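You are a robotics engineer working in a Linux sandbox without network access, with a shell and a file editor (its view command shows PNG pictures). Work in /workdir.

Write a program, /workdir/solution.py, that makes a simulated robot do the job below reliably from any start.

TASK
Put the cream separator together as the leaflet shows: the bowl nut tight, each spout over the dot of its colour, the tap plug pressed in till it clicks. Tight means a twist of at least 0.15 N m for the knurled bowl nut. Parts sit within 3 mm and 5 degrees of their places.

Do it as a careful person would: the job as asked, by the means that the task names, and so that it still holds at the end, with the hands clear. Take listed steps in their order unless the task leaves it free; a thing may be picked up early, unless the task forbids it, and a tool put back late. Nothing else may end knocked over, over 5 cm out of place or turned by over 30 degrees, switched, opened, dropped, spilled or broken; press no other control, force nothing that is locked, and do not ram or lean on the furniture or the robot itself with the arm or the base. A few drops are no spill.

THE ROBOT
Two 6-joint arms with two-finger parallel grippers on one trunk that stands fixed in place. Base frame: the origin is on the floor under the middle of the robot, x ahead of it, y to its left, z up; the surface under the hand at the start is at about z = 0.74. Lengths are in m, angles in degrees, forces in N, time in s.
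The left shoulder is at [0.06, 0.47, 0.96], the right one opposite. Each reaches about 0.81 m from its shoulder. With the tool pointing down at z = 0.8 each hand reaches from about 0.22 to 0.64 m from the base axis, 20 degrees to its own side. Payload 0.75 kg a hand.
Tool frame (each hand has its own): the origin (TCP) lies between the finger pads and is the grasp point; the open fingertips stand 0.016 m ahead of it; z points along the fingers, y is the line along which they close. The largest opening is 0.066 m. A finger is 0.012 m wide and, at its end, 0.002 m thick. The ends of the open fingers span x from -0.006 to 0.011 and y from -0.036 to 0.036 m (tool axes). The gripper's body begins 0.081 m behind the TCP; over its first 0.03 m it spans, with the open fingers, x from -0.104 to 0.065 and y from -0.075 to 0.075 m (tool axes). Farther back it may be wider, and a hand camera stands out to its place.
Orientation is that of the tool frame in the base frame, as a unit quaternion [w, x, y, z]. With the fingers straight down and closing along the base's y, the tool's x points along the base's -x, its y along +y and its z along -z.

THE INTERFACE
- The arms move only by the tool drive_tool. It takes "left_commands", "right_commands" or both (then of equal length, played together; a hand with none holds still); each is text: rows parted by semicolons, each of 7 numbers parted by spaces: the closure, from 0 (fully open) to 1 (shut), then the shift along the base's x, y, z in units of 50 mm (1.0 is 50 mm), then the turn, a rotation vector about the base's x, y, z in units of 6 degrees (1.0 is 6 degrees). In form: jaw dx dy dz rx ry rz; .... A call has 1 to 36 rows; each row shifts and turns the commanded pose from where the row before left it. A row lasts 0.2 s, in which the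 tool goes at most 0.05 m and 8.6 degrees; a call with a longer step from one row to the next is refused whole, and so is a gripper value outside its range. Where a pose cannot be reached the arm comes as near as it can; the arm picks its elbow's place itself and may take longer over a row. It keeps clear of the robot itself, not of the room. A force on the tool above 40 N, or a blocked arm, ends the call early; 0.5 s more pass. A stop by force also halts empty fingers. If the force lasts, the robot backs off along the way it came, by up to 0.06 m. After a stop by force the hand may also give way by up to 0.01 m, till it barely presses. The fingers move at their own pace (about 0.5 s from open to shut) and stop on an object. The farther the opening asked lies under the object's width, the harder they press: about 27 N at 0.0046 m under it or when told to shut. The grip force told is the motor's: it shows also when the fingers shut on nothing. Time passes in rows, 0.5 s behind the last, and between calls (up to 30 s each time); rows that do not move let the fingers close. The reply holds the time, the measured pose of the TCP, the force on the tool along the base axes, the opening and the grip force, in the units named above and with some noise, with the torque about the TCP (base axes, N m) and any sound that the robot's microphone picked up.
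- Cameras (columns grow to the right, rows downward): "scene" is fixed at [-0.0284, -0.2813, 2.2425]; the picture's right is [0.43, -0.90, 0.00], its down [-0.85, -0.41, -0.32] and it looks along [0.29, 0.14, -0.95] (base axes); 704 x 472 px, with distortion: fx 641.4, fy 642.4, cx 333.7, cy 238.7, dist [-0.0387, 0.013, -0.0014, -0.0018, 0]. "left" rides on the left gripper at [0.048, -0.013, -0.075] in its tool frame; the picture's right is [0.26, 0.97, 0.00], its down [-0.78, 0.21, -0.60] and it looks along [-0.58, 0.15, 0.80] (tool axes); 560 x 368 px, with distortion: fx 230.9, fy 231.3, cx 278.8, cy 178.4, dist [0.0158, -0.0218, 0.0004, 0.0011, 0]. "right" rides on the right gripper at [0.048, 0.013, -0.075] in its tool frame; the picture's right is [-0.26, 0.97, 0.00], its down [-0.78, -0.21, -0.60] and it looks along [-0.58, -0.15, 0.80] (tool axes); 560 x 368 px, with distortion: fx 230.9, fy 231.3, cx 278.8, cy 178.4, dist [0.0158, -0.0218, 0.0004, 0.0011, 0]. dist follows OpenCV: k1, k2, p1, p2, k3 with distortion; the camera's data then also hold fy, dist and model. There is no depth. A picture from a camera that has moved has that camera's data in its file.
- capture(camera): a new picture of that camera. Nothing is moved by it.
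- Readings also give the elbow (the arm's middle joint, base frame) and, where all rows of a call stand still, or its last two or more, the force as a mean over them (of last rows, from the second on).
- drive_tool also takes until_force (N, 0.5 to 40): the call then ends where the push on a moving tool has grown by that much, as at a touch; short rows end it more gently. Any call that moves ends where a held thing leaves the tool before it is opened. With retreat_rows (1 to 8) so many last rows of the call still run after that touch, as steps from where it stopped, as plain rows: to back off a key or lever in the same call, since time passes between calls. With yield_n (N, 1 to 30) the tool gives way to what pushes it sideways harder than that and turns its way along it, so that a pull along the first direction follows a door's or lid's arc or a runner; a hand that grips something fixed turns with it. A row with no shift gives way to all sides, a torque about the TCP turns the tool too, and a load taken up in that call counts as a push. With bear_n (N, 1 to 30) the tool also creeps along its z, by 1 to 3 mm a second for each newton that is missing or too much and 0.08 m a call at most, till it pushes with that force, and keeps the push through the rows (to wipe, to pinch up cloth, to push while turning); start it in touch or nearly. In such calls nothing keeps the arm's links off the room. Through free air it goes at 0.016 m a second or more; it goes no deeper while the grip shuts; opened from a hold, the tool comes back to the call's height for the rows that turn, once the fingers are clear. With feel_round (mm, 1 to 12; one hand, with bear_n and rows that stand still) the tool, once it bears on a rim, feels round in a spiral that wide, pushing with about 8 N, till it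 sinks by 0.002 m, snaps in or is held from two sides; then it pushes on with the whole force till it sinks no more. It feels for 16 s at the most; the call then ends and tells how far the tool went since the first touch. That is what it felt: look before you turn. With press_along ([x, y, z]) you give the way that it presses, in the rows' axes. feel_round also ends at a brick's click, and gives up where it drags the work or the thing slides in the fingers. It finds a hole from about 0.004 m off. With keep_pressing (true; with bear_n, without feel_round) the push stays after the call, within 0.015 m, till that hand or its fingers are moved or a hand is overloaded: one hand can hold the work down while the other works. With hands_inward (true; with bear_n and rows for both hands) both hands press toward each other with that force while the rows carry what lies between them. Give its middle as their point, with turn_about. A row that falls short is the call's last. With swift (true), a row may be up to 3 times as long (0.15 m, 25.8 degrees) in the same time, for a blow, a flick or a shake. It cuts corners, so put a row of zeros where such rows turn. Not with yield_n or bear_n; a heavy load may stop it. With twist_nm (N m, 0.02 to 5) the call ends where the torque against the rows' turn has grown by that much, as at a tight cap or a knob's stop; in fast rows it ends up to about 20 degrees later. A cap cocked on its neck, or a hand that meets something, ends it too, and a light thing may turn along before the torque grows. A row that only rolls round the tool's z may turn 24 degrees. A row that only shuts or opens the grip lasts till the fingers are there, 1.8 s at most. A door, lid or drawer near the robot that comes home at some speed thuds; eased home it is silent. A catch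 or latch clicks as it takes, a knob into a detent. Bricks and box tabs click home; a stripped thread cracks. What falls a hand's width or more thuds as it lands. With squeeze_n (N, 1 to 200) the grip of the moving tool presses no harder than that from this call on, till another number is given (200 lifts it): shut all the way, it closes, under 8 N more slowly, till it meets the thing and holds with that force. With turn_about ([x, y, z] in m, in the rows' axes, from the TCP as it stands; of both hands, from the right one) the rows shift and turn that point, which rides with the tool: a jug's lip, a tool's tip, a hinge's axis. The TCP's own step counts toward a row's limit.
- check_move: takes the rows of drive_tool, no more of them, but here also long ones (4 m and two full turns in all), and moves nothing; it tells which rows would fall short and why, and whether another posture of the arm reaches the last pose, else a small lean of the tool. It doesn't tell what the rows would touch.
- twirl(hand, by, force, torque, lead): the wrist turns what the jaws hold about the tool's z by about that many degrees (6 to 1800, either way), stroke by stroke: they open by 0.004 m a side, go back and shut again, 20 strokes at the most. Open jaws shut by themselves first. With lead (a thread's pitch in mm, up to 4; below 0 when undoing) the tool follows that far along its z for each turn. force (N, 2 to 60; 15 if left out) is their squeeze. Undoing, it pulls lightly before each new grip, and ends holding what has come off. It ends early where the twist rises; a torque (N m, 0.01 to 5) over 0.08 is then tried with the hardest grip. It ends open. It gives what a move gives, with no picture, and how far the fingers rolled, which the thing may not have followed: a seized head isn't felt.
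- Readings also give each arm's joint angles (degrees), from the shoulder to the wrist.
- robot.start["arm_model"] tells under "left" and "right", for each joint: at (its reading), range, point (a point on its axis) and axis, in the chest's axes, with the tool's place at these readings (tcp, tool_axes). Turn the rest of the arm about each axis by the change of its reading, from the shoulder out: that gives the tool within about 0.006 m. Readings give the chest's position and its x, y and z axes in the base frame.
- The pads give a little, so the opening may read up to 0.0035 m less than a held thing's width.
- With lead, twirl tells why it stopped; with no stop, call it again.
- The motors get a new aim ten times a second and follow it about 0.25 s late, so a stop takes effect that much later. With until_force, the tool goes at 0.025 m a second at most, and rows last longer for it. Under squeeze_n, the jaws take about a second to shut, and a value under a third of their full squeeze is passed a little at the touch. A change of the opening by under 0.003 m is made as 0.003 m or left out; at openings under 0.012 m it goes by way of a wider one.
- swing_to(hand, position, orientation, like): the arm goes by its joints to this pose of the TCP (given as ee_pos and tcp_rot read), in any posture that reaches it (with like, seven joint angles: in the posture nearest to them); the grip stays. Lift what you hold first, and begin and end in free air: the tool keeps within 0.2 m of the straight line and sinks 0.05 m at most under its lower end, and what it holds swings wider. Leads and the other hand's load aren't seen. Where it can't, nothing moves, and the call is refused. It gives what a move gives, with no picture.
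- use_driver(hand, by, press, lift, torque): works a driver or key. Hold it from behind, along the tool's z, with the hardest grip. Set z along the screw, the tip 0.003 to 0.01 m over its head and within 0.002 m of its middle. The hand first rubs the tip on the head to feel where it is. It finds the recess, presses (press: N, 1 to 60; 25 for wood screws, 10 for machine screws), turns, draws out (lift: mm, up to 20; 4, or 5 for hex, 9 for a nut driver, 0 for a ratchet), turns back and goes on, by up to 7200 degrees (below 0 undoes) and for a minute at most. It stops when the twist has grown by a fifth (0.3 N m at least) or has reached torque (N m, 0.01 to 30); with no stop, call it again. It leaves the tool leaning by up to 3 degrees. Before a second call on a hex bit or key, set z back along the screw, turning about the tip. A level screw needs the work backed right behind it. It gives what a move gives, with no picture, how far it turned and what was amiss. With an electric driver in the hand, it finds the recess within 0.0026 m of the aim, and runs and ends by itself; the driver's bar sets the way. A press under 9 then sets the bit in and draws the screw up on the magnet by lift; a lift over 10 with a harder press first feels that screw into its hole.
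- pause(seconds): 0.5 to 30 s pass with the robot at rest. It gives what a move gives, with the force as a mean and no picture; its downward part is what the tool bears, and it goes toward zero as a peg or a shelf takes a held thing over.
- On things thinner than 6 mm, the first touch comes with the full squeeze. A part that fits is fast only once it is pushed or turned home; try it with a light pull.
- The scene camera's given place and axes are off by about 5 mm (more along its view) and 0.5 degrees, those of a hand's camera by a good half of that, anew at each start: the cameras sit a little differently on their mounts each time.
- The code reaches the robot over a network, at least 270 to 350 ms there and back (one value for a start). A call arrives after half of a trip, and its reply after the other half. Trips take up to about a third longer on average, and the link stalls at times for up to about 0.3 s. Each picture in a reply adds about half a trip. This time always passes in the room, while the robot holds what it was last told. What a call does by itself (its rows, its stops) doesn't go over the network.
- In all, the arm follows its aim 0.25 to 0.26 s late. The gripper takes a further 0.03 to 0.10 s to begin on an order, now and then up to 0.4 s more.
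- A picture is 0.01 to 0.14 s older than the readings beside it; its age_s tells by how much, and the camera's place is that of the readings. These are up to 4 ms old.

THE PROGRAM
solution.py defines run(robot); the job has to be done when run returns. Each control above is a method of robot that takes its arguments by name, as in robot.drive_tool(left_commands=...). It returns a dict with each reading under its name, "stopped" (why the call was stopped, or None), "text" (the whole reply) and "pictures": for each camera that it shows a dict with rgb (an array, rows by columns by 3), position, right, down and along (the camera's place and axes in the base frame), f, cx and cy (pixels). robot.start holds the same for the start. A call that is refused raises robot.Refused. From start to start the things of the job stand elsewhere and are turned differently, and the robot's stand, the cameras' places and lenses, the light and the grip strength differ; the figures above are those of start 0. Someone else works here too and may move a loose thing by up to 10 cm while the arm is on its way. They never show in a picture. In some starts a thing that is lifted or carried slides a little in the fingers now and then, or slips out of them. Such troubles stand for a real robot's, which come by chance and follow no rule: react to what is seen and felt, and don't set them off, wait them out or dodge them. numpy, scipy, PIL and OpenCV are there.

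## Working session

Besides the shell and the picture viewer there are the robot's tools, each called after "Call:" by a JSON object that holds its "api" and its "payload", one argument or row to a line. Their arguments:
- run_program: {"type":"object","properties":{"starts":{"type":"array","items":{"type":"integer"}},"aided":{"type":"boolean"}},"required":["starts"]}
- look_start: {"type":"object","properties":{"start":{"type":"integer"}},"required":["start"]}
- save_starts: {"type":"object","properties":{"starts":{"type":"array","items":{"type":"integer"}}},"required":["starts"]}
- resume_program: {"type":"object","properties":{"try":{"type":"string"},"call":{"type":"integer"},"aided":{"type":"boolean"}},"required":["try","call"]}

Start 0 reads:
time: 0.0
left_ee_pos: [0.3062, 0.1797, 1.126]
left_tcp_rot: [-0.003, 0.001, 1.0, 0.004]
left_contact_force: [0.1, 0.0, -0.2]
left_wrist_torque: [0.04, 0.02, -0.02]
left_gripper_width: 0.066
left_grip_force: 0.0
left_joint angles: [49.7, 6.2, 0.0, 69.5, 0.0, 104.9, 49.7]
left_elbow: [0.119, 0.3999, 1.252]
right_ee_pos: [0.348, -0.0641, 1.0062]
right_tcp_rot: [-0.004, 0.0, 1.0, -0.006]
right_contact_force: [0.6, 1.2, 0.4]
right_wrist_torque: [-0.04, 0.02, -0.01]
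right_gripper_width: 0.066
right_grip_force: 0.2
right_joint angles: [54.7, 29.9, 0.0, 57.1, 0.0, 93.8, 54.6]
right_elbow: [0.1761, -0.3063, 1.1898]
chest position: [0.0001, -0.0001, 0.96]
chest axes: [[1.0, -0.0004, 0.0], [0.0004, 1.0, 0.0], [0.0, 0.0, 1.0]]
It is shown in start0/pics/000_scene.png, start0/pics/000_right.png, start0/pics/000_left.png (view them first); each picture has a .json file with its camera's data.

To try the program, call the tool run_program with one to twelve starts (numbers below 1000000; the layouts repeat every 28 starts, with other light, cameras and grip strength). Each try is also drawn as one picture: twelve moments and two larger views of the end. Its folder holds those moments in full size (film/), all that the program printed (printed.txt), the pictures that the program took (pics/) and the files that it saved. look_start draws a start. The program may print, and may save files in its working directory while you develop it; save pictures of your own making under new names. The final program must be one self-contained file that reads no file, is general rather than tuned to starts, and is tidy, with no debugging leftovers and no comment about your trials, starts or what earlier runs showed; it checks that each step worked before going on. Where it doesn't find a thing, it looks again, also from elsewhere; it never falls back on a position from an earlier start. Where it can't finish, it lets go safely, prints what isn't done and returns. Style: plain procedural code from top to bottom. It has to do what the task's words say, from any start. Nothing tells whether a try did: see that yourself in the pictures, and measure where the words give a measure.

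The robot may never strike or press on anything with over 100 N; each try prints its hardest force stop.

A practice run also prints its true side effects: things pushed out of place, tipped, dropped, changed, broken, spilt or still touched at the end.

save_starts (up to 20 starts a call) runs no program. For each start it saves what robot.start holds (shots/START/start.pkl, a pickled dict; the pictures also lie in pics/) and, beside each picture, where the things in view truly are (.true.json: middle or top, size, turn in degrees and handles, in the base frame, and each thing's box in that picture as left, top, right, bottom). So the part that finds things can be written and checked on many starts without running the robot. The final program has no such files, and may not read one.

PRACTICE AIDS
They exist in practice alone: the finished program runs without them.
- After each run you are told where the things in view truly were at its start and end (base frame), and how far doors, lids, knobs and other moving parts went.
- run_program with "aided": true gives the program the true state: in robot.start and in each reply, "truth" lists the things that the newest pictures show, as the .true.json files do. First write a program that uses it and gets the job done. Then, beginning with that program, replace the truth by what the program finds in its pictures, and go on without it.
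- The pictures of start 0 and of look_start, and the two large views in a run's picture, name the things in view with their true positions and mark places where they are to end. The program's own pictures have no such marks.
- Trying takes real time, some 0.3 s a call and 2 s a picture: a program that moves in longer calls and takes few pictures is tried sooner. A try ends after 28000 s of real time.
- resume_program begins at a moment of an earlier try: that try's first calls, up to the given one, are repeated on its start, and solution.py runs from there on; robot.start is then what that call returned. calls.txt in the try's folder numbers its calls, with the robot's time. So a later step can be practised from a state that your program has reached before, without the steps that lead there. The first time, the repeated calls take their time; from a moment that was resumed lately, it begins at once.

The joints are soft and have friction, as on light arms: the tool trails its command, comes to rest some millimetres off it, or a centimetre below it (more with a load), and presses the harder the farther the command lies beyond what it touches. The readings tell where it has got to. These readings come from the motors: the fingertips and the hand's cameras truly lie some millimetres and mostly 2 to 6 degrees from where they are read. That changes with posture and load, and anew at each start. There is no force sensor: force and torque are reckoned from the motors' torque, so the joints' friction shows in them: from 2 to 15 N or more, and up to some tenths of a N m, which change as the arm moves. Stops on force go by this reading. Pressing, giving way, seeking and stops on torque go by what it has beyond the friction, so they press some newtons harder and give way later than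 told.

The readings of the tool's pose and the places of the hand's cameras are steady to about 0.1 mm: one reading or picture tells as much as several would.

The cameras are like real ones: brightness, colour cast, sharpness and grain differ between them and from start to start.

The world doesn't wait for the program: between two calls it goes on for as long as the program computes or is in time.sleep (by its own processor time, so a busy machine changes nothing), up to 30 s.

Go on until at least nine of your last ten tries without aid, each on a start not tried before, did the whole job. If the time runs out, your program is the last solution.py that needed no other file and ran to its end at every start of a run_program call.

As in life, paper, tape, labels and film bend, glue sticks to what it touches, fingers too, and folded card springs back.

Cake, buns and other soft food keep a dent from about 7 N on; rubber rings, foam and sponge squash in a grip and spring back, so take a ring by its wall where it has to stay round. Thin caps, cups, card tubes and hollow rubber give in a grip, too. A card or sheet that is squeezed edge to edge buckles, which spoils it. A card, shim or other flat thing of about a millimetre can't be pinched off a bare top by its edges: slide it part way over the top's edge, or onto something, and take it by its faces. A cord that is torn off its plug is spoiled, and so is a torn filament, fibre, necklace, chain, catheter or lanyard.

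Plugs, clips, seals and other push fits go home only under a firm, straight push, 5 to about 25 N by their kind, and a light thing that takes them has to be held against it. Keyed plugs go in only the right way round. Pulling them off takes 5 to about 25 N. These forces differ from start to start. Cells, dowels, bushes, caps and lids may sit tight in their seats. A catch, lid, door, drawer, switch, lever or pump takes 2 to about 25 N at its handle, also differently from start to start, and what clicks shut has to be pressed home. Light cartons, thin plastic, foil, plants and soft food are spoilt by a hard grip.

```bash
cd /workdir; ls -laR . | head -50; cat start0/pics/*.json; nproc; free -g; python3 -c "import cv2, scipy, numpy; print(cv2.__version__, scipy.__version__, numpy.__version__)"
```

```text
.:
total 16
drwxr-xr-x  4 agent agent 4096 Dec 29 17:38 .
drwxr-xr-x 22 root  root  4096 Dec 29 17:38 ..
drwxr-xr-x  2 agent agent 4096 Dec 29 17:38 pics
drwxr-xr-x  3 agent agent 4096 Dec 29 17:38 start0

./pics:
total 8
drwxr-xr-x 2 agent agent 4096 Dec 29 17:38 .
drwxr-xr-x 4 agent agent 4096 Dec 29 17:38 ..

./start0:
total 12
drwxr-xr-x 3 agent agent 4096 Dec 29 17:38 .
drwxr-xr-x 4 agent agent 4096 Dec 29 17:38 ..
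drwxr-xr-x 2 agent agent 4096 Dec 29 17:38 pics

./start0/pics:
total 1116
drwxr-xr-x 2 agent agent   4096 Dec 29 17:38 .
drwxr-xr-x 3 agent agent   4096 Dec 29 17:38 ..
-rw-r--r-- 1 agent agent    273 Jan  1  1970 000_left.json
-rw-r--r-- 1 agent agent 289358 Jan  1  1970 000_left.png
-rw-r--r-- 1 agent agent    278 Jan  1  1970 000_right.json
-rw-r--r-- 1 agent agent 321761 Jan  1  1970 000_right.png
-rw-r--r-- 1 agent agent    279 Jan  1  1970 000_scene.json
-rw-r--r-- 1 agent agent 506281 Jan  1  1970 000_scene.png
{"position": [0.2576, 0.1666, 1.2011], "right": [-0.255, 0.9669, 0.0078], "down": [0.7791, 0.2006, 0.594], "along": [0.5728, 0.1576, -0.8044], "f": 230.9, "cx": 278.8, "cy": 178.4, "fy": 231.3, "dist": [0.0158, -0.0218, 0.0004, 0.0011, 0], "model": "radial", "age_s": 0.09}{"position": [0.3006, -0.0505, 1.0818], "right": [0.2553, 0.9667, -0.0145], "down": [0.7806, -0.1972, 0.5932], "along": [0.5705, -0.1629, -0.805], "f": 230.9, "cx": 278.8, "cy": 178.4, "fy": 231.3, "dist": [0.0158, -0.0218, 0.0004, 0.0011, 0], "model": "radial", "age_s": 0.113}{"position": [-0.0284, -0.2813, 2.2425], "right": [0.4329, -0.9014, 0.0], "down": [-0.8531, -0.4097, -0.3231], "along": [0.2913, 0.1399, -0.9464], "f": 641.4, "cx": 333.7, "cy": 238.7, "fy": 642.4, "dist": [-0.0387, 0.013, -0.0014, -0.0018, 0], "model": "radial", "age_s": 0.116}2
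               total        used        free      shared  buff/cache   available
Mem:               3           0           3           0           0           3
Swap:              0           0           0
4.12.0 1.16.1 2.3.5
```

View /workdir/start0/pics/000_scene.png

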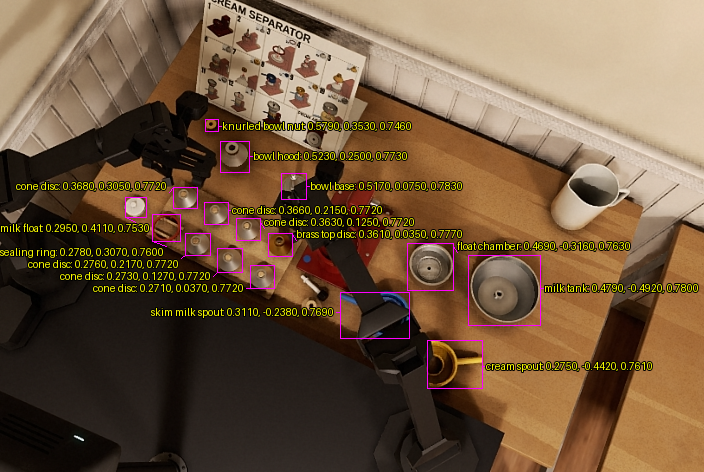

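View /workdir/start0/pics/000_right.png

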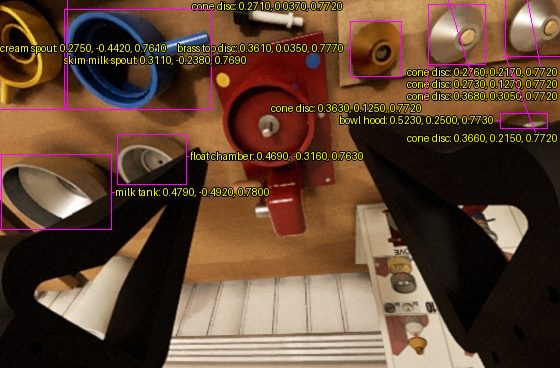

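View /workdir/start0/pics/000_left.png

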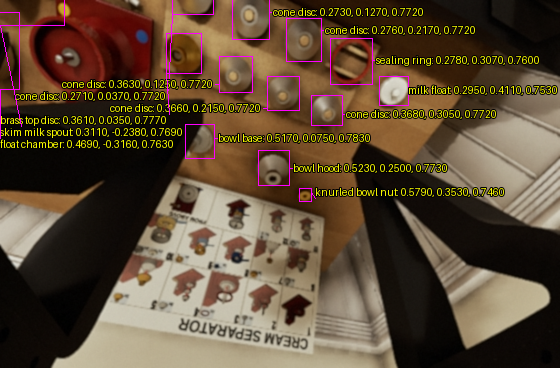

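Call:
{"api": "save_starts", "payload": {
  "starts": [0,1,2,3,4,5,6,7,8,9,10,11,12,13,14,15,16,17,18,19]
}}

```text
shots/0: start.pkl, pics/000_scene.true.json, pics/000_right.true.json, pics/000_left.true.json
shots/1: start.pkl, pics/000_scene.true.json, pics/000_right.true.json, pics/000_left.true.json
shots/2: start.pkl, pics/000_scene.true.json, pics/000_right.true.json, pics/000_left.true.json
shots/3: start.pkl, pics/000_scene.true.json, pics/000_right.true.json, pics/000_left.true.json
shots/4: start.pkl, pics/000_scene.true.json, pics/000_right.true.json, pics/000_left.true.json
shots/5: start.pkl, pics/000_scene.true.json, pics/000_right.true.json, pics/000_left.true.json
shots/6: start.pkl, pics/000_scene.true.json, pics/000_right.true.json, pics/000_left.true.json
shots/7: start.pkl, pics/000_scene.true.json, pics/000_right.true.json, pics/000_left.true.json
shots/8: start.pkl, pics/000_scene.true.json, pics/000_right.true.json, pics/000_left.true.json
shots/9: start.pkl, pics/000_scene.true.json, pics/000_right.true.json, pics/000_left.true.json
shots/10: start.pkl, pics/000_scene.true.json, pics/000_right.true.json, pics/000_left.true.json
shots/11: start.pkl, pics/000_scene.true.json, pics/000_right.true.json, pics/000_left.true.json
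shots/12: start.pkl, pics/000_scene.true.json, pics/000_right.true.json, pics/000_left.true.json
shots/13: start.pkl, pics/000_scene.true.json, pics/000_right.true.json, pics/000_left.true.json
shots/14: start.pkl, pics/000_scene.true.json, pics/000_right.true.json, pics/000_left.true.json
shots/15: start.pkl, pics/000_scene.true.json, pics/000_right.true.json, pics/000_left.true.json
shots/16: start.pkl, pics/000_scene.true.json, pics/000_right.true.json, pics/000_left.true.json
shots/17: start.pkl, pics/000_scene.true.json, pics/000_right.true.json, pics/000_left.true.json
shots/18: start.pkl, pics/000_scene.true.json, pics/000_right.true.json, pics/000_left.true.json
shots/19: start.pkl, pics/000_scene.true.json, pics/000_right.true.json, pics/000_left.true.json
```

Call:
{"api": "look_start", "payload": {
  "start": 1
}}

```text
time: 0.0
left_ee_pos: [0.3427, 0.2407, 1.0529]
left_tcp_rot: [-0.004, 0.001, 1.0, 0.003]
left_contact_force: [1.0, -0.5, -0.3]
left_wrist_torque: [0.07, 0.05, -0.03]
left_gripper_width: 0.066
left_grip_force: 0.0
left_joint angles: [39.1, 1.2, 0.0, 89.9, -0.1, 89.5, 38.9]
left_elbow: [0.111, 0.428, 1.259]
right_ee_pos: [0.3437, -0.0855, 1.0069]
right_tcp_rot: [-0.004, -0.001, 1.0, -0.005]
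right_contact_force: [-0.9, 0.1, -0.2]
right_wrist_torque: [0.01, 0.01, -0.03]
right_gripper_width: 0.066
right_grip_force: 0.0
right_joint angles: [53.6, 25.0, 0.0, 65.1, 0.0, 90.7, 53.5]
right_elbow: [0.1669, -0.325, 1.2071]
chest position: [-0.0001, 0.0, 0.96]
chest axes: [[1.0, -0.0004, 0.0], [0.0004, 1.0, 0.0], [0.0, 0.0, 1.0]]
pictures: runs/002_start1/pics/000_scene.png, runs/002_start1/pics/000_right.png, runs/002_start1/pics/000_left.png
```

```bash
cd /workdir; ls -R shots/0 runs; cat shots/0/pics/000_scene.true.json | python3 -m json.tool --compact; echo; cat shots/0/pics/000_right.true.json; echo; python3 -c "
import pickle
d=pickle.load(open('shots/0/start.pkl','rb'))
for k,v in d.items():
    if k=='pictures':
        for c,p in v.items(): print(c,{a:(b.shape if a=='rgb' else b) for a,b in p.items()})
    else: print(k,':',v)
"
```

```text
runs:
002_start1

runs/002_start1:
pics

runs/002_start1/pics:
000_left.json
000_left.png
000_right.json
000_right.png
000_scene.json
000_scene.png

shots/0:
pics
start.pkl

shots/0/pics:
000_left.json
000_left.png
000_left.true.json
000_right.json
000_right.png
000_right.true.json
000_scene.json
000_scene.png
000_scene.true.json
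{"time_s":0.0,"things":[{"name":"bowl base","centre":[0.517,0.075,0.783],"size":[0.07,0.07,0.087],"yaw":-105.0,"tilt":0,"foot_top_z":[0.74,0.827],"box":[281,173,306,199]},{"name":"sealing ring","centre":[0.278,0.307,0.76],"size":[0.07,0.07,0.005],"yaw":-91.0,"tilt":0,"foot_top_z":[0.758,0.763],"box":[152,214,180,241]},{"name":"cone disc","centre":[0.276,0.217,0.772],"size":[0.06,0.06,0.024],"yaw":-91.0,"tilt":0,"foot_top_z":[0.759,0.784],"box":[185,233,210,255]},{"name":"cone disc","centre":[0.273,0.127,0.772],"size":[0.06,0.06,0.024],"yaw":-91.0,"tilt":0,"foot_top_z":[0.759,0.784],"box":[217,248,242,272]},{"name":"cone disc","centre":[0.271,0.037,0.772],"size":[0.06,0.06,0.024],"yaw":-91.0,"tilt":0,"foot_top_z":[0.759,0.784],"box":[250,265,274,288]},{"name":"cone disc","centre":[0.368,0.305,0.772],"size":[0.06,0.06,0.024],"yaw":-91.0,"tilt":0,"foot_top_z":[0.759,0.784],"box":[173,187,197,208]},{"name":"cone disc","centre":[0.366,0.215,0.772],"size":[0.06,0.06,0.024],"yaw":-91.0,"tilt":0,"foot_top_z":[0.759,0.784],"box":[204,202,228,224]},{"name":"cone disc","centre":[0.363,0.125,0.772],"size":[0.06,0.06,0.024],"yaw":-91.0,"tilt":0,"foot_top_z":[0.759,0.784],"box":[236,218,260,240]},{"name":"brass top disc","centre":[0.361,0.035,0.777],"size":[0.06,0.06,0.034],"yaw":-91.0,"tilt":0,"foot_top_z":[0.759,0.794],"box":[268,233,292,256]},{"name":"bowl hood","centre":[0.523,0.25,0.773],"size":[0.07,0.07,0.066],"yaw":-43.0,"tilt":0,"foot_top_z":[0.74,0.806],"box":[220,141,249,172]},{"name":"skim milk spout","centre":[0.311,-0.238,0.769],"size":[0.168,0.104,0.058],"yaw":91.0,"tilt":0,"foot_top_z":[0.74,0.798],"box":[340,292,409,338]},{"name":"cream spout","centre":[0.275,-0.442,0.761],"size":[0.168,0.104,0.042],"yaw":-58.0,"tilt":0,"foot_top_z":[0.74,0.782],"box":[427,340,482,388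]},{"name":"float chamber","centre":[0.469,-0.316,0.763],"size":[0.104,0.104,0.046],"yaw":-115.0,"tilt":0,"foot_top_z":[0.74,0.786],"box":[407,243,453,290]},{"name":"milk float","centre":[0.295,0.411,0.753],"size":[0.05,0.05,0.026],"yaw":21.0,"tilt":0,"foot_top_z":[0.74,0.766],"box":[125,197,146,217]},{"name":"milk tank","centre":[0.479,-0.492,0.78],"size":[0.16,0.16,0.08],"yaw":-174.0,"tilt":0,"foot_top_z":[0.74,0.82],"box":[468,255,540,325]},{"name":"knurled bowl nut","centre":[0.579,0.353,0.746],"size":[0.029,0.029,0.013],"yaw":136.0,"tilt":0,"foot_top_z":[0.74,0.753],"box":[205,119,218,131]}]}

{"time_s": 0.0, "things": [{"name": "bowl base", "centre": [0.517, 0.075, 0.783], "size": [0.07, 0.07, 0.087], "yaw": -105.0, "tilt": 0, "foot_top_z": [0.74, 0.827]}, {"name": "sealing ring", "centre": [0.278, 0.307, 0.76], "size": [0.07, 0.07, 0.005], "yaw": -91.0, "tilt": 0, "foot_top_z": [0.758, 0.763]}, {"name": "cone disc", "centre": [0.276, 0.217, 0.772], "size": [0.06, 0.06, 0.024], "yaw": -91.0, "tilt": 0, "foot_top_z": [0.759, 0.784], "box": [523, -51, 558, -21]}, {"name": "cone disc", "centre": [0.273, 0.127, 0.772], "size": [0.06, 0.06, 0.024], "yaw": -91.0, "tilt": 0, "foot_top_z": [0.759, 0.784], "box": [440, -69, 504, -25]}, {"name": "cone disc", "centre": [0.271, 0.037, 0.772], "size": [0.06, 0.06, 0.024], "yaw": -91.0, "tilt": 0, "foot_top_z": [0.759, 0.784], "box": [349, -74, 412, -13]}, {"name": "cone disc", "centre": [0.368, 0.305, 0.772], "size": [0.06, 0.06, 0.024], "yaw": -91.0, "tilt": 0, "foot_top_z": [0.759, 0.784], "box": [563, -9, 601, 58]}, {"name": "cone disc", "centre": [0.366, 0.215, 0.772], "size": [0.06, 0.06, 0.024], "yaw": -91.0, "tilt": 0, "foot_top_z": [0.759, 0.784], "box": [505, -9, 566, 56]}, {"name": "cone disc", "centre": [0.363, 0.125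, 0.772], "size": [0.06, 0.06, 0.024], "yaw": -91.0, "tilt": 0, "foot_top_z": [0.759, 0.784], "box": [428, 4, 485, 64]}, {"name": "brass top disc", "centre": [0.361, 0.035, 0.777], "size": [0.06, 0.06, 0.034], "yaw": -91.0, "tilt": 0, "foot_top_z": [0.759, 0.794], "box": [350, 21, 401, 76]}, {"name": "bowl hood", "centre": [0.523, 0.25, 0.773], "size": [0.07, 0.07, 0.066], "yaw": -43.0, "tilt": 0, "foot_top_z": [0.74, 0.806], "box": [500, 113, 547, 128]}, {"name": "skim milk spout", "centre": [0.311, -0.238, 0.769], "size": [0.168, 0.104, 0.058], "yaw": 91.0, "tilt": 0, "foot_top_z": [0.74, 0.798], "box": [64, 9, 211, 109]}, {"name": "cream spout", "centre": [0.275, -0.442, 0.761], "size": [0.168, 0.104, 0.042], "yaw": -58.0, "tilt": 0, "foot_top_z": [0.74, 0.782], "box": [-38, -11, 67, 109]}, {"name": "float chamber", "centre": [0.469, -0.316, 0.763], "size": [0.104, 0.104, 0.046], "yaw": -115.0, "tilt": 0, "foot_top_z": [0.74, 0.786], "box": [117, 134, 186, 184]}, {"name": "milk float", "centre": [0.295, 0.411, 0.753], "size": [0.05, 0.05, 0.026], "yaw": 21.0, "tilt": 0, "foot_top_z": [0.74, 0.766]}, {"name": "milk tank", "centre": [0.479, -0.492, 0.78], "size": [0.16, 0.16, 0.08], "yaw": -174.0, "tilt": 0, "foot_top_z": [0.74, 0.82], "box": [1, 154, 111, 229]}, {"name": "knurled bowl nut", "centre": [0.579, 0.353, 0.746], "size": [0.029, 0.029, 0.013], "yaw": 136.0, "tilt": 0, "foot_top_z": [0.74, 0.753]}]}
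stopped : None
text : time: 0.0
left_ee_pos: [0.3062, 0.1797, 1.126]
left_tcp_rot: [-0.003, 0.001, 1.0, 0.004]
left_contact_force: [0.1, 0.0, -0.2]
left_wrist_torque: [0.04, 0.02, -0.02]
left_gripper_width: 0.066
left_grip_force: 0.0
left_joint angles: [49.7, 6.2, 0.0, 69.5, 0.0, 104.9, 49.7]
left_elbow: [0.119, 0.3999, 1.252]
right_ee_pos: [0.348, -0.0641, 1.0062]
right_tcp_rot: [-0.004, 0.0, 1.0, -0.006]
right_contact_force: [0.6, 1.2, 0.4]
right_wrist_torque: [-0.04, 0.02, -0.01]
right_gripper_width: 0.066
right_grip_force: 0.2
right_joint angles: [54.7, 29.9, 0.0, 57.1, 0.0, 93.8, 54.6]
right_elbow: [0.1761, -0.3063, 1.1898]
chest position: [0.0001, -0.0001, 0.96]
chest axes: [[1.0, -0.0004, 0.0], [0.0004, 1.0, 0.0], [0.0, 0.0, 1.0]]
time : 0.0
left_ee_pos : [0.3062, 0.1797, 1.126]
left_tcp_rot : [-0.003, 0.001, 1.0, 0.004]
left_contact_force : [0.1, 0.0, -0.2]
left_wrist_torque : [0.04, 0.02, -0.02]
left_gripper_width : 0.066
left_grip_force : 0.0
left_joint angles : [49.7, 6.2, 0.0, 69.5, 0.0, 104.9, 49.7]
left_elbow : [0.119, 0.3999, 1.252]
right_ee_pos : [0.348, -0.0641, 1.0062]
right_tcp_rot : [-0.004, 0.0, 1.0, -0.006]
right_contact_force : [0.6, 1.2, 0.4]
right_wrist_torque : [-0.04, 0.02, -0.01]
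right_gripper_width : 0.066
right_grip_force : 0.2
right_joint angles : [54.7, 29.9, 0.0, 57.1, 0.0, 93.8, 54.6]
right_elbow : [0.1761, -0.3063, 1.1898]
chest position : [0.0001, -0.0001, 0.96]
chest axes : [[1.0, -0.0004, 0.0], [0.0004, 1.0, 0.0], [0.0, 0.0, 1.0]]
scene {'position': array([-0.0284, -0.2813,  2.2425]), 'right': array([ 0.4329, -0.9014,  0.    ]), 'down': array([-0.8531, -0.4097, -0.3231]), 'along': array([ 0.2913,  0.1399, -0.9464]), 'f': 641.4, 'cx': 333.7, 'cy': 238.7, 'fy': 642.4, 'dist': array([-0.0387,  0.013 , -0.0014, -0.0018,  0.    ]), 'model': 'radial', 'age_s': 0.116, 'rgb': (472, 704, 3)}
right {'position': array([ 0.3006, -0.0505,  1.0818]), 'right': array([ 0.2553,  0.9667, -0.0145]), 'down': array([ 0.7806, -0.1972,  0.5932]), 'along': array([ 0.5705, -0.1629, -0.805 ]), 'f': 230.9, 'cx': 278.8, 'cy': 178.4, 'fy': 231.3, 'dist': array([ 0.0158, -0.0218,  0.0004,  0.0011,  0.    ]), 'model': 'radial', 'age_s': 0.113, 'rgb': (368, 560, 3)}
left {'position': array([0.2576, 0.1666, 1.2011]), 'right': array([-0.255 ,  0.9669,  0.0078]), 'down': array([0.7791, 0.2006, 0.594 ]), 'along': array([ 0.5728,  0.1576, -0.8044]), 'f': 230.9, 'cx': 278.8, 'cy': 178.4, 'fy': 231.3, 'dist': array([ 0.0158, -0.0218,  0.0004,  0.0011,  0.    ]), 'model': 'radial', 'age_s': 0.09, 'rgb': (368, 560, 3)}
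arm_model : {'left': {'at': [49.74, 6.21, 0.0, 69.53, -0.04, 104.86, 49.65], 'range': [[-175.0, 175.0], [-104.0, 70.0], [0.0, 0.0], [2.0, 178.0], [-175.0, 175.0], [-105.0, 126.0], [-175.0, 175.0]], 'point': [[0.06, 0.47, -0.048], [0.06, 0.47, 0.0], [0.06, 0.47, 0.0], [0.1192, 0.4001, 0.2918], [0.2445, 0.2522, 0.3411], [0.3071, 0.1782, 0.3657], [0.3065, 0.1791, 0.261]], 'axis': [[0.0, 0.0, -1.0], [0.7631, 0.6463, 0.0], [0.0, 0.0, 0.0], [0.7631, 0.6463, 0.0], [-0.6263, 0.7396, -0.2465], [0.763, 0.6464, 0.0007], [0.0061, -0.0082, 0.9999]], 'slides': [False, False, False, False, False, False, False], 'tcp': [0.306, 0.1799, 0.166], 'tool_axes': [[-1.0, 0.0006, 0.0053], [0.0006, 1.0, 0.0082], [-0.0053, 0.0082, -1.0]]}, 'right': {'at': [54.66, 29.89, 0.0, 57.12, 0.04, 93.81, 54.57], 'range': [[-175.0, 175.0], [-104.0, 70.0], [0.0, 0.0], [2.0, 178.0], [-175.0, 175.0], [-105.0, 126.0], [-175.0, 175.0]], 'point': [[0.06, -0.47, -0.0481], [0.06, -0.47, 0.0], [0.06, -0.47, 0.0], [0.1763, -0.3059, 0.2304], [0.2918, -0.143, 0.2408], [0.3496, -0.0615, 0.2461], [0.3487, -0.0627, 0.1413]], 'axis': [[0.0, 0.0, 1.0], [-0.8158, 0.5784, 0.0], [0.0, 0.0, 0.0], [-0.8158, 0.5784, 0.0], [0.5776, 0.8147, 0.0521], [-0.8158, 0.5783, 0.0006], [-0.0088, -0.0114, -0.9999]], 'slides': [False, False, False, False, False, False, False], 'tcp': [0.3479, -0.0638, 0.0463], 'tool_axes': [[-1.0, -0.0008, 0.008], [-0.0009, 0.9999, -0.0114], [-0.008, -0.0114, -0.9999]]}}
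```

View /workdir/runs/002_start1/pics/000_scene.png

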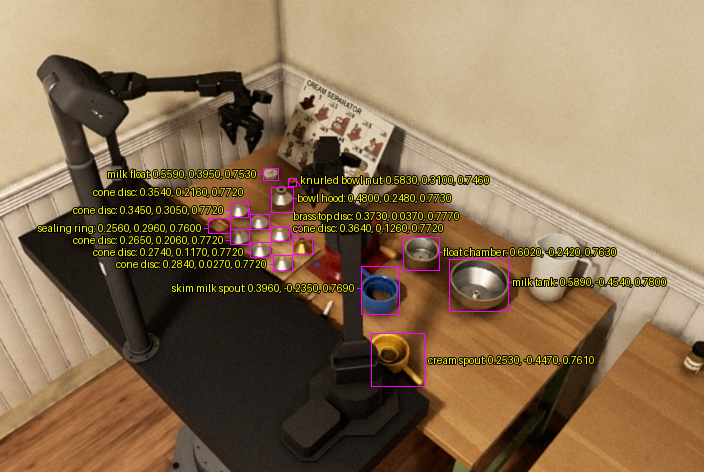

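```bash
cd /workdir; mkdir -p dev tmp; cat > dev/mont.py <<'E'
import sys, cv2, numpy as np
def mont(files, cols, out, scale=1.0, labels=None):
    ims=[cv2.imread(f) if isinstance(f,str) else f for f in files]
    ims=[cv2.resize(i,None,fx=scale,fy=scale,interpolation=cv2.INTER_CUBIC if scale>1 else cv2.INTER_AREA) for i in ims]
    h=max(i.shape[0] for i in ims); w=max(i.shape[1] for i in ims)
    rows=(len(ims)+cols-1)//cols
    M=np.zeros((rows*h,cols*w,3),np.uint8)
    for k,i in enumerate(ims):
        y,x=k//cols*h,k%cols*w
        M[y:y+i.shape[0],x:x+i.shape[1]]=i
        if labels: cv2.putText(M,str(labels[k]),(x+4,y+16),0,0.5,(0,255,0),1)
    cv2.imwrite(out,M)
if __name__=='__main__':
    out=sys.argv[1]; cols=int(sys.argv[2]); sc=float(sys.argv[3]); fs=sys.argv[4:]
    mont(fs,cols,out,sc,[f.replace('/pics','').replace('.png','')[-28:] for f in fs])
E
python3 dev/mont.py tmp/m.png 3 0.9 shots/{2,3,4,5,6,7,8,9,10}/pics/000_scene.png
```

```text
(no output)
```

View /workdir/tmp/m.png

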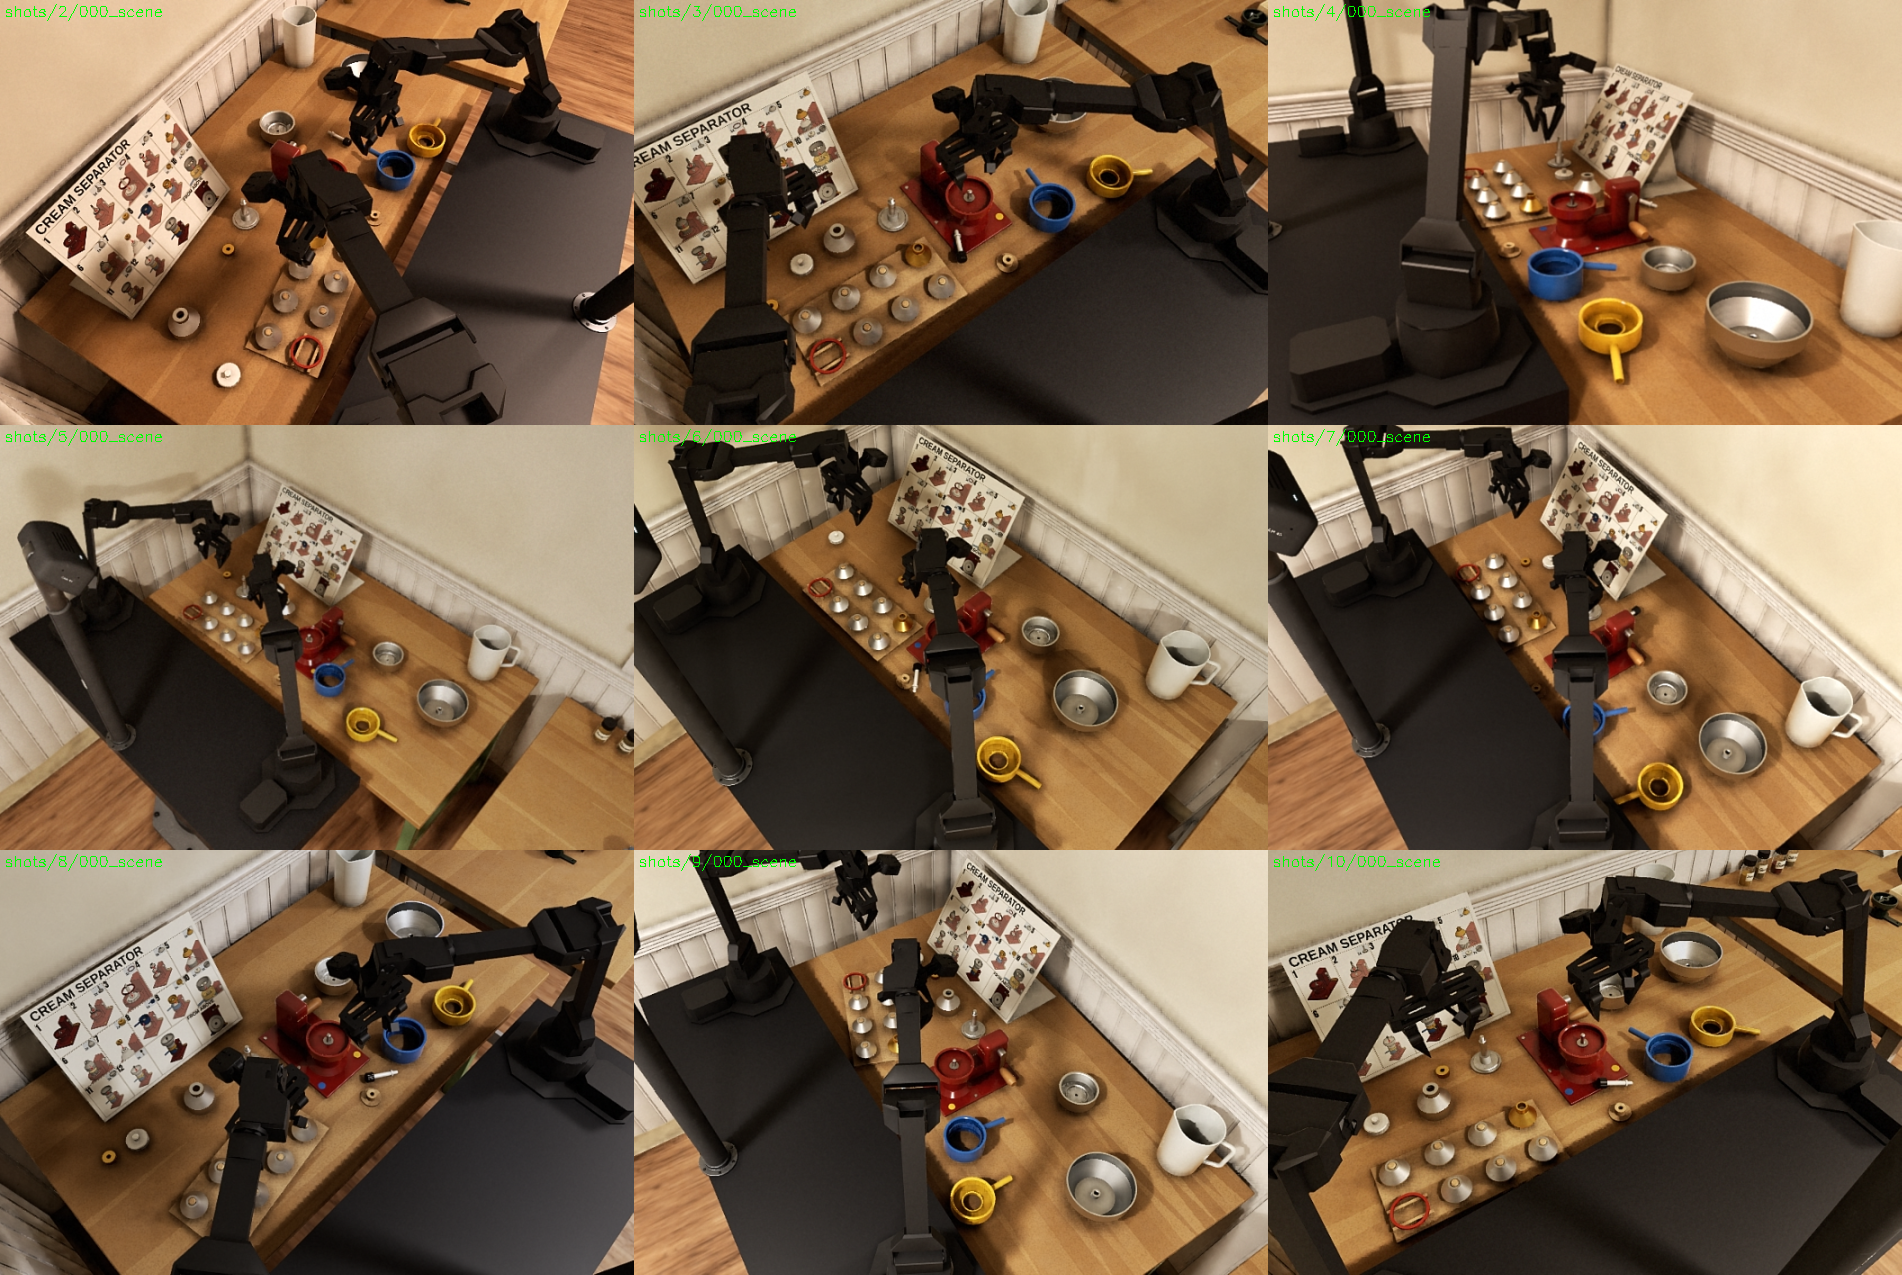

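Call:
{"api": "save_starts", "payload": {
  "starts": [20,21,22,23,24,25,26,27,28,29]
}}

```text
shots/20: start.pkl, pics/000_scene.true.json, pics/000_right.true.json, pics/000_left.true.json
shots/21: start.pkl, pics/000_scene.true.json, pics/000_right.true.json, pics/000_left.true.json
shots/22: start.pkl, pics/000_scene.true.json, pics/000_right.true.json, pics/000_left.true.json
shots/23: start.pkl, pics/000_scene.true.json, pics/000_right.true.json, pics/000_left.true.json
shots/24: start.pkl, pics/000_scene.true.json, pics/000_right.true.json, pics/000_left.true.json
shots/25: start.pkl, pics/000_scene.true.json, pics/000_right.true.json, pics/000_left.true.json
shots/26: start.pkl, pics/000_scene.true.json, pics/000_right.true.json, pics/000_left.true.json
shots/27: start.pkl, pics/000_scene.true.json, pics/000_right.true.json, pics/000_left.true.json
shots/28: start.pkl, pics/000_scene.true.json, pics/000_right.true.json, pics/000_left.true.json
shots/29: start.pkl, pics/000_scene.true.json, pics/000_right.true.json, pics/000_left.true.json
```

```bash
cd /workdir; cat > dev/lay.py <<'E'
import json,glob,pickle
for s in range(30):
    th={}
    for c in ['scene','left','right']:
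        for t in json.load(open(f'shots/{s}/pics/000_{c}.true.json'))['things']:
            th[(t['name'],tuple(t.get('centre',t.get('top',[]))))]=t
    d=pickle.load(open(f'shots/{s}/start.pkl','rb'))
    print(s, 'cam',d['pictures']['scene']['position'], round(d['pictures']['scene']['f']), round(d['pictures']['left']['f']),round(d['pictures']['right']['f']), len(th), d['chest position'])
    print('   ',' '.join(f"{k[0].replace('knurled bowl ','').replace('bowl ','').replace('milk ','').replace(' spout','').replace('cone ','').replace(' top disc','').replace('sealing ','')[:9]}({k[1][0]:.2f},{k[1][1]:.2f},{t.get('yaw'):.0f}{',T%d'%t['tilt'] if t.get('tilt') else ''})" for k,t in th.items() if k[0]!='cone disc'), sum(k[0]=='cone disc' for k in th))
E
python3 dev/lay.py
```

```text
0 cam [-0.0284 -0.2813  2.2425] 641 231 231 16 [0.0001, -0.0001, 0.96]
    base(0.52,0.07,-105) ring(0.28,0.31,-91) brass(0.36,0.04,-91) hood(0.52,0.25,-43) skim(0.31,-0.24,91) cream(0.28,-0.44,-58) float cha(0.47,-0.32,-115) float(0.29,0.41,21) tank(0.48,-0.49,-174) nut(0.58,0.35,136) 6
1 cam [-0.5723 -1.017   2.1163] 641 231 231 16 [-0.0001, 0.0, 0.96]
    base(0.53,0.05,146) ring(0.26,0.30,-84) brass(0.37,0.04,-84) hood(0.48,0.25,88) skim(0.40,-0.23,70) cream(0.25,-0.45,-93) float cha(0.60,-0.24,-67) float(0.56,0.40,74) tank(0.59,-0.45,-92) nut(0.58,0.31,8) 6
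2 cam [0.1519 0.6154 1.6962] 493 231 231 16 [-0.0, 0.0, 0.9599]
    base(0.60,0.12,-73) ring(0.29,0.35,-83) brass(0.41,0.09,-83) hood(0.55,0.43,-7) skim(0.35,-0.21,-18) cream(0.29,-0.39,-91) float cha(0.69,-0.19,146) float(0.41,0.47,-121) tank(0.56,-0.50,143) nut(0.58,0.22,167) 6
3 cam [-0.0763  0.36    1.7832] 590 231 231 16 [0.0, -0.0, 0.9599]
    base(0.50,0.04,14) ring(0.30,0.33,-92) brass(0.38,0.05,-92) hood(0.52,0.17,-8) skim(0.33,-0.27,-15) cream(0.27,-0.47,-113) float cha(0.58,-0.30,-47) float(0.52,0.27,5) tank(0.51,-0.47,2) nut(0.47,0.37,89) 6
4 cam [-0.0278 -1.062   1.3175] 602 231 231 16 [-0.0, 0.0001, 0.96]
    base(0.56,0.35,-167) ring(0.29,0.33,-93) brass(0.37,0.06,-93) hood(0.53,0.09,-64) skim(0.33,-0.27,-15) cream(0.32,-0.46,-110) float cha(0.51,-0.32,-70) float(0.54,0.25,-83) tank(0.52,-0.55,145) nut(0.56,0.17,99) 6
5 cam [-0.4733 -0.9866  2.3233] 641 231 231 16 [0.0001, 0.0, 0.96]
    base(0.52,0.24,151) ring(0.30,0.29,-86) brass(0.41,0.03,-86) hood(0.55,0.05,37) skim(0.44,-0.29,-3) cream(0.36,-0.51,-73) float cha(0.62,-0.37,-74) float(0.61,0.15,99) tank(0.56,-0.62,-55) nut(0.53,0.35,111) 6
6 cam [-0.2126 -0.6599  2.013 ] 612 231 231 16 [-0.0001, -0.0, 0.96]
    base(0.50,0.09,22) ring(0.28,0.36,-90) brass(0.37,0.09,-90) hood(0.56,0.23,-83) skim(0.36,-0.21,5) cream(0.28,-0.41,-76) float cha(0.62,-0.20,1) float(0.45,0.51,-143) tank(0.53,-0.43,-69) nut(0.49,0.22,2) 6
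7 cam [-0.1667 -0.7533  2.0546] 641 231 231 16 [0.0001, 0.0001, 0.9598]
    base(0.48,0.09,170) ring(0.25,0.41,-93) brass(0.33,0.14,-93) hood(0.51,0.22,-104) skim(0.28,-0.22,-15) cream(0.27,-0.43,164) float cha(0.48,-0.25,-158) float(0.49,0.32,73) tank(0.50,-0.47,-15) nut(0.43,0.36,-104) 6
8 cam [0.0205 0.3711 1.8204] 574 231 231 16 [-0.0001, 0.0, 0.9599]
    base(0.58,-0.01,-179) ring(0.31,0.29,-80) brass(0.45,0.04,-80) hood(0.58,0.14,-86) skim(0.38,-0.32,-15) cream(0.34,-0.52,-79) float cha(0.61,-0.34,-171) float(0.60,0.30,-16) tank(0.56,-0.61,130) nut(0.61,0.37,-127) 6
9 cam [-0.0845 -0.7698  2.0358] 638 231 231 16 [-0.0001, 0.0001, 0.9601]
    base(0.56,0.08,172) ring(0.34,0.42,-110) brass(0.34,0.13,-110) hood(0.54,0.19,85) skim(0.36,-0.22,-2) cream(0.29,-0.36,3) float cha(0.66,-0.26,167) float(0.56,0.42,165) tank(0.52,-0.50,92) nut(0.57,0.32,117) 6
10 cam [-0.2314  0.3567  1.6412] 587 231 231 16 [-0.0002, 0.0, 0.96]
    base(0.54,0.07,-109) ring(0.28,0.36,-94) brass(0.35,0.08,-94) hood(0.48,0.22,-103) skim(0.34,-0.26,9) cream(0.31,-0.45,-127) float cha(0.57,-0.30,-33) float(0.51,0.34,-166) tank(0.54,-0.53,-21) nut(0.56,0.17,-26) 6
11 cam [-0.5484 -1.0928  2.1166] 641 231 231 16 [0.0001, -0.0001, 0.96]
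    base(0.48,0.06,35) ring(0.27,0.35,-97) brass(0.32,0.07,-97) hood(0.52,0.45,-6) skim(0.34,-0.28,-19) cream(0.28,-0.48,-122) float cha(0.61,-0.26,177) float(0.49,0.22,-33) tank(0.53,-0.49,-16) tap plug(0.32,-0.11,145,T93) 6
12 cam [-0.547  -0.9878  2.1573] 641 231 231 16 [0.0, 0.0001, 0.9601]
    base(0.50,0.05,-90) ring(0.24,0.32,-87) brass(0.35,0.05,-87) hood(0.47,0.17,131) skim(0.33,-0.27,-15) cream(0.27,-0.46,-110) float cha(0.65,-0.23,112) float(0.57,0.23,-77) tank(0.49,-0.49,159) nut(0.48,0.27,-98) 6
13 cam [-0.4984 -0.8242  2.2632] 641 231 231 16 [-0.0001, 0.0002, 0.9599]
    base(0.51,0.10,-139) ring(0.27,0.35,-85) brass(0.38,0.09,-85) hood(0.56,0.23,53) skim(0.37,-0.21,178) cream(0.34,-0.43,154) float cha(0.64,-0.20,-164) float(0.55,0.33,125) tank(0.55,-0.41,5) nut(0.48,0.37,-52) 6
14 cam [-0.4309 -1.0694  2.1149] 641 231 231 16 [0.0, 0.0002, 0.9599]
    base(0.57,0.14,114) ring(0.24,0.40,-78) brass(0.39,0.16,-78) hood(0.58,0.29,-95) skim(0.33,-0.17,-15) cream(0.30,-0.37,-79) float cha(0.61,-0.17,119) float(0.56,0.42,-29) tank(0.50,-0.43,60) nut(0.34,0.51,-152) 6
15 cam [0.1267 0.5754 1.7037] 517 231 231 16 [-0.0002, -0.0001, 0.96]
    base(0.48,0.05,-74) ring(0.23,0.32,-87) brass(0.34,0.06,-87) hood(0.50,0.16,-123) skim(0.28,-0.27,-15) cream(0.24,-0.45,-86) float cha(0.52,-0.29,-112) float(0.45,0.32,-32) tank(0.44,-0.48,-179) nut(0.45,0.25,62) 6
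16 cam [-0.0415 -0.559   1.7792] 543 231 231 16 [-0.0001, -0.0001, 0.9597]
    base(0.56,0.09,-103) ring(0.29,0.38,-86) brass(0.39,0.11,-86) hood(0.51,0.38,-109) skim(0.38,-0.22,-15) cream(0.42,-0.41,-97) float cha(0.57,-0.25,-22) float(0.51,0.24,54) tank(0.62,-0.52,158) nut(0.62,0.24,136) 6
17 cam [0.0973 0.4967 1.7627] 576 231 231 16 [0.0, 0.0, 0.9601]
    base(0.57,-0.02,93) ring(0.32,0.28,-92) brass(0.39,0.01,-92) hood(0.57,0.10,-38) skim(0.35,-0.32,-14) cream(0.36,-0.50,-112) float cha(0.55,-0.34,0) float(0.53,0.40,74) tank(0.57,-0.59,168) nut(0.49,0.31,50) 6
18 cam [0.1523 0.6997 1.7663] 529 231 231 16 [-0.0, 0.0, 0.96]
    base(0.49,0.26,-98) ring(0.30,0.52,-90) brass(0.40,0.25,-90) hood(0.49,0.38,3) skim(0.30,-0.10,-7) cream(0.33,-0.32,-92) float cha(0.56,-0.09,-99) float(0.44,0.62,-168) tank(0.54,-0.28,-119) nut(0.60,0.21,-93) 6
19 cam [-0.3471 -0.585   1.5873] 613 231 231 16 [0.0002, 0.0, 0.96]
    base(0.50,0.10,10) ring(0.27,0.36,-92) brass(0.35,0.09,-92) hood(0.48,0.28,177) skim(0.32,-0.20,177) cream(0.28,-0.39,-92) float cha(0.55,-0.26,142) float(0.52,0.37,18) tank(0.49,-0.47,-142) nut(0.31,0.48,164) 6
20 cam [-0.3959 -0.9329  2.2647] 641 231 231 16 [0.0001, 0.0, 0.9599]
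    ring(0.33,0.45,-95) brass(0.40,0.18,-95) hood(0.53,0.30,114) skim(0.38,-0.17,-15) cream(0.41,-0.38,-93) float cha(0.61,-0.21,144) float(0.55,0.40,-93) tank(0.59,-0.43,-32) nut(0.61,0.45,121) tap stand(0.31,0.00,-90) 6
21 cam [-0.5528 -0.9562  2.2099] 641 231 231 16 [0.0, 0.0002, 0.9599]
    base(0.57,0.10,4) ring(0.34,0.41,-90) brass(0.43,0.14,-90) hood(0.56,0.20,-12) skim(0.31,-0.23,-105) cream(0.27,-0.44,-86) float cha(0.60,-0.22,-112) float(0.58,0.42,-120) tank(0.50,-0.50,-82) nut(0.56,0.28,-137) 6
22 cam [-0.239   0.4717  2.0801] 641 231 231 16 [0.0, 0.0, 0.9598]
    base(0.49,0.07,-89) ring(0.26,0.31,-85) brass(0.37,0.05,-85) hood(0.56,0.20,-146) skim(0.35,-0.27,-16) cream(0.27,-0.47,-78) float cha(0.59,-0.31,-85) float(0.38,0.44,97) tank(0.51,-0.53,42) nut(0.48,0.32,110) 6
23 cam [0.1219 0.485  1.7541] 527 231 231 16 [0.0002, -0.0001, 0.9598]
    base(0.60,0.06,10) ring(0.36,0.34,-92) brass(0.44,0.06,-92) hood(0.55,0.18,-82) skim(0.43,-0.27,-15) cream(0.42,-0.45,-98) float cha(0.68,-0.27,60) float(0.59,0.41,27) tank(0.62,-0.49,-28) nut(0.57,0.28,41) 6
24 cam [-0.42   -1.5405  1.822 ] 641 231 231 16 [-0.0, -0.0001, 0.9601]
    base(0.51,-0.01,-121) ring(0.26,0.27,-91) brass(0.34,0.00,-91) hood(0.44,0.10,-92) skim(0.28,-0.32,-15) cream(0.29,-0.53,-107) float cha(0.58,-0.28,-65) float(0.53,0.19,-82) tank(0.50,-0.57,-36) nut(0.46,0.23,-112) 6
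25 cam [-0.0793 -0.7328  2.0483] 565 231 231 16 [0.0001, -0.0, 0.9599]
    base(0.49,0.04,-89) ring(0.26,0.33,-81) brass(0.39,0.08,-81) hood(0.50,0.15,177) skim(0.28,-0.27,-15) cream(0.28,-0.46,-72) float cha(0.61,-0.21,-82) float(0.50,0.36,57) tank(0.47,-0.48,-170) nut(0.48,0.25,-82) 6
26 cam [-0.1078 -0.3049  2.2416] 641 231 231 16 [0.0001, 0.0001, 0.96]
    base(0.59,0.10,91) ring(0.31,0.37,-91) brass(0.40,0.10,-91) hood(0.61,0.24,-91) skim(0.38,-0.19,107) cream(0.39,-0.44,-71) float cha(0.55,-0.26,-28) float(0.54,0.36,128) tank(0.57,-0.46,5) nut(0.53,0.23,-141) 6
27 cam [-0.041  -0.3232  1.9302] 641 231 231 16 [0.0001, -0.0001, 0.9599]
    base(0.47,0.03,-88) ring(0.23,0.26,-87) brass(0.33,-0.01,-87) hood(0.45,0.17,74) skim(0.36,-0.29,-167) cream(0.26,-0.50,74) float cha(0.55,-0.34,-133) float(0.45,0.36,75) tank(0.53,-0.54,-108) nut(0.50,0.26,-17) 6
28 cam [-0.1205 -0.2672  2.2159] 641 231 231 16 [-0.0001, 0.0, 0.96]
    base(0.52,0.07,-105) ring(0.28,0.31,-91) brass(0.36,0.04,-91) hood(0.52,0.25,-43) skim(0.31,-0.24,91) cream(0.28,-0.44,-58) float cha(0.47,-0.32,-115) float(0.29,0.41,21) tank(0.48,-0.49,-174) nut(0.58,0.35,136) 6
29 cam [-0.0038 -0.9625  1.2497] 532 231 231 16 [0.0002, 0.0001, 0.9602]
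    base(0.53,0.05,146) ring(0.26,0.30,-84) brass(0.37,0.04,-84) hood(0.48,0.25,88) skim(0.40,-0.23,70) cream(0.25,-0.45,-93) float cha(0.60,-0.24,-67) float(0.56,0.40,74) tank(0.59,-0.45,-92) nut(0.58,0.31,8) 6
```

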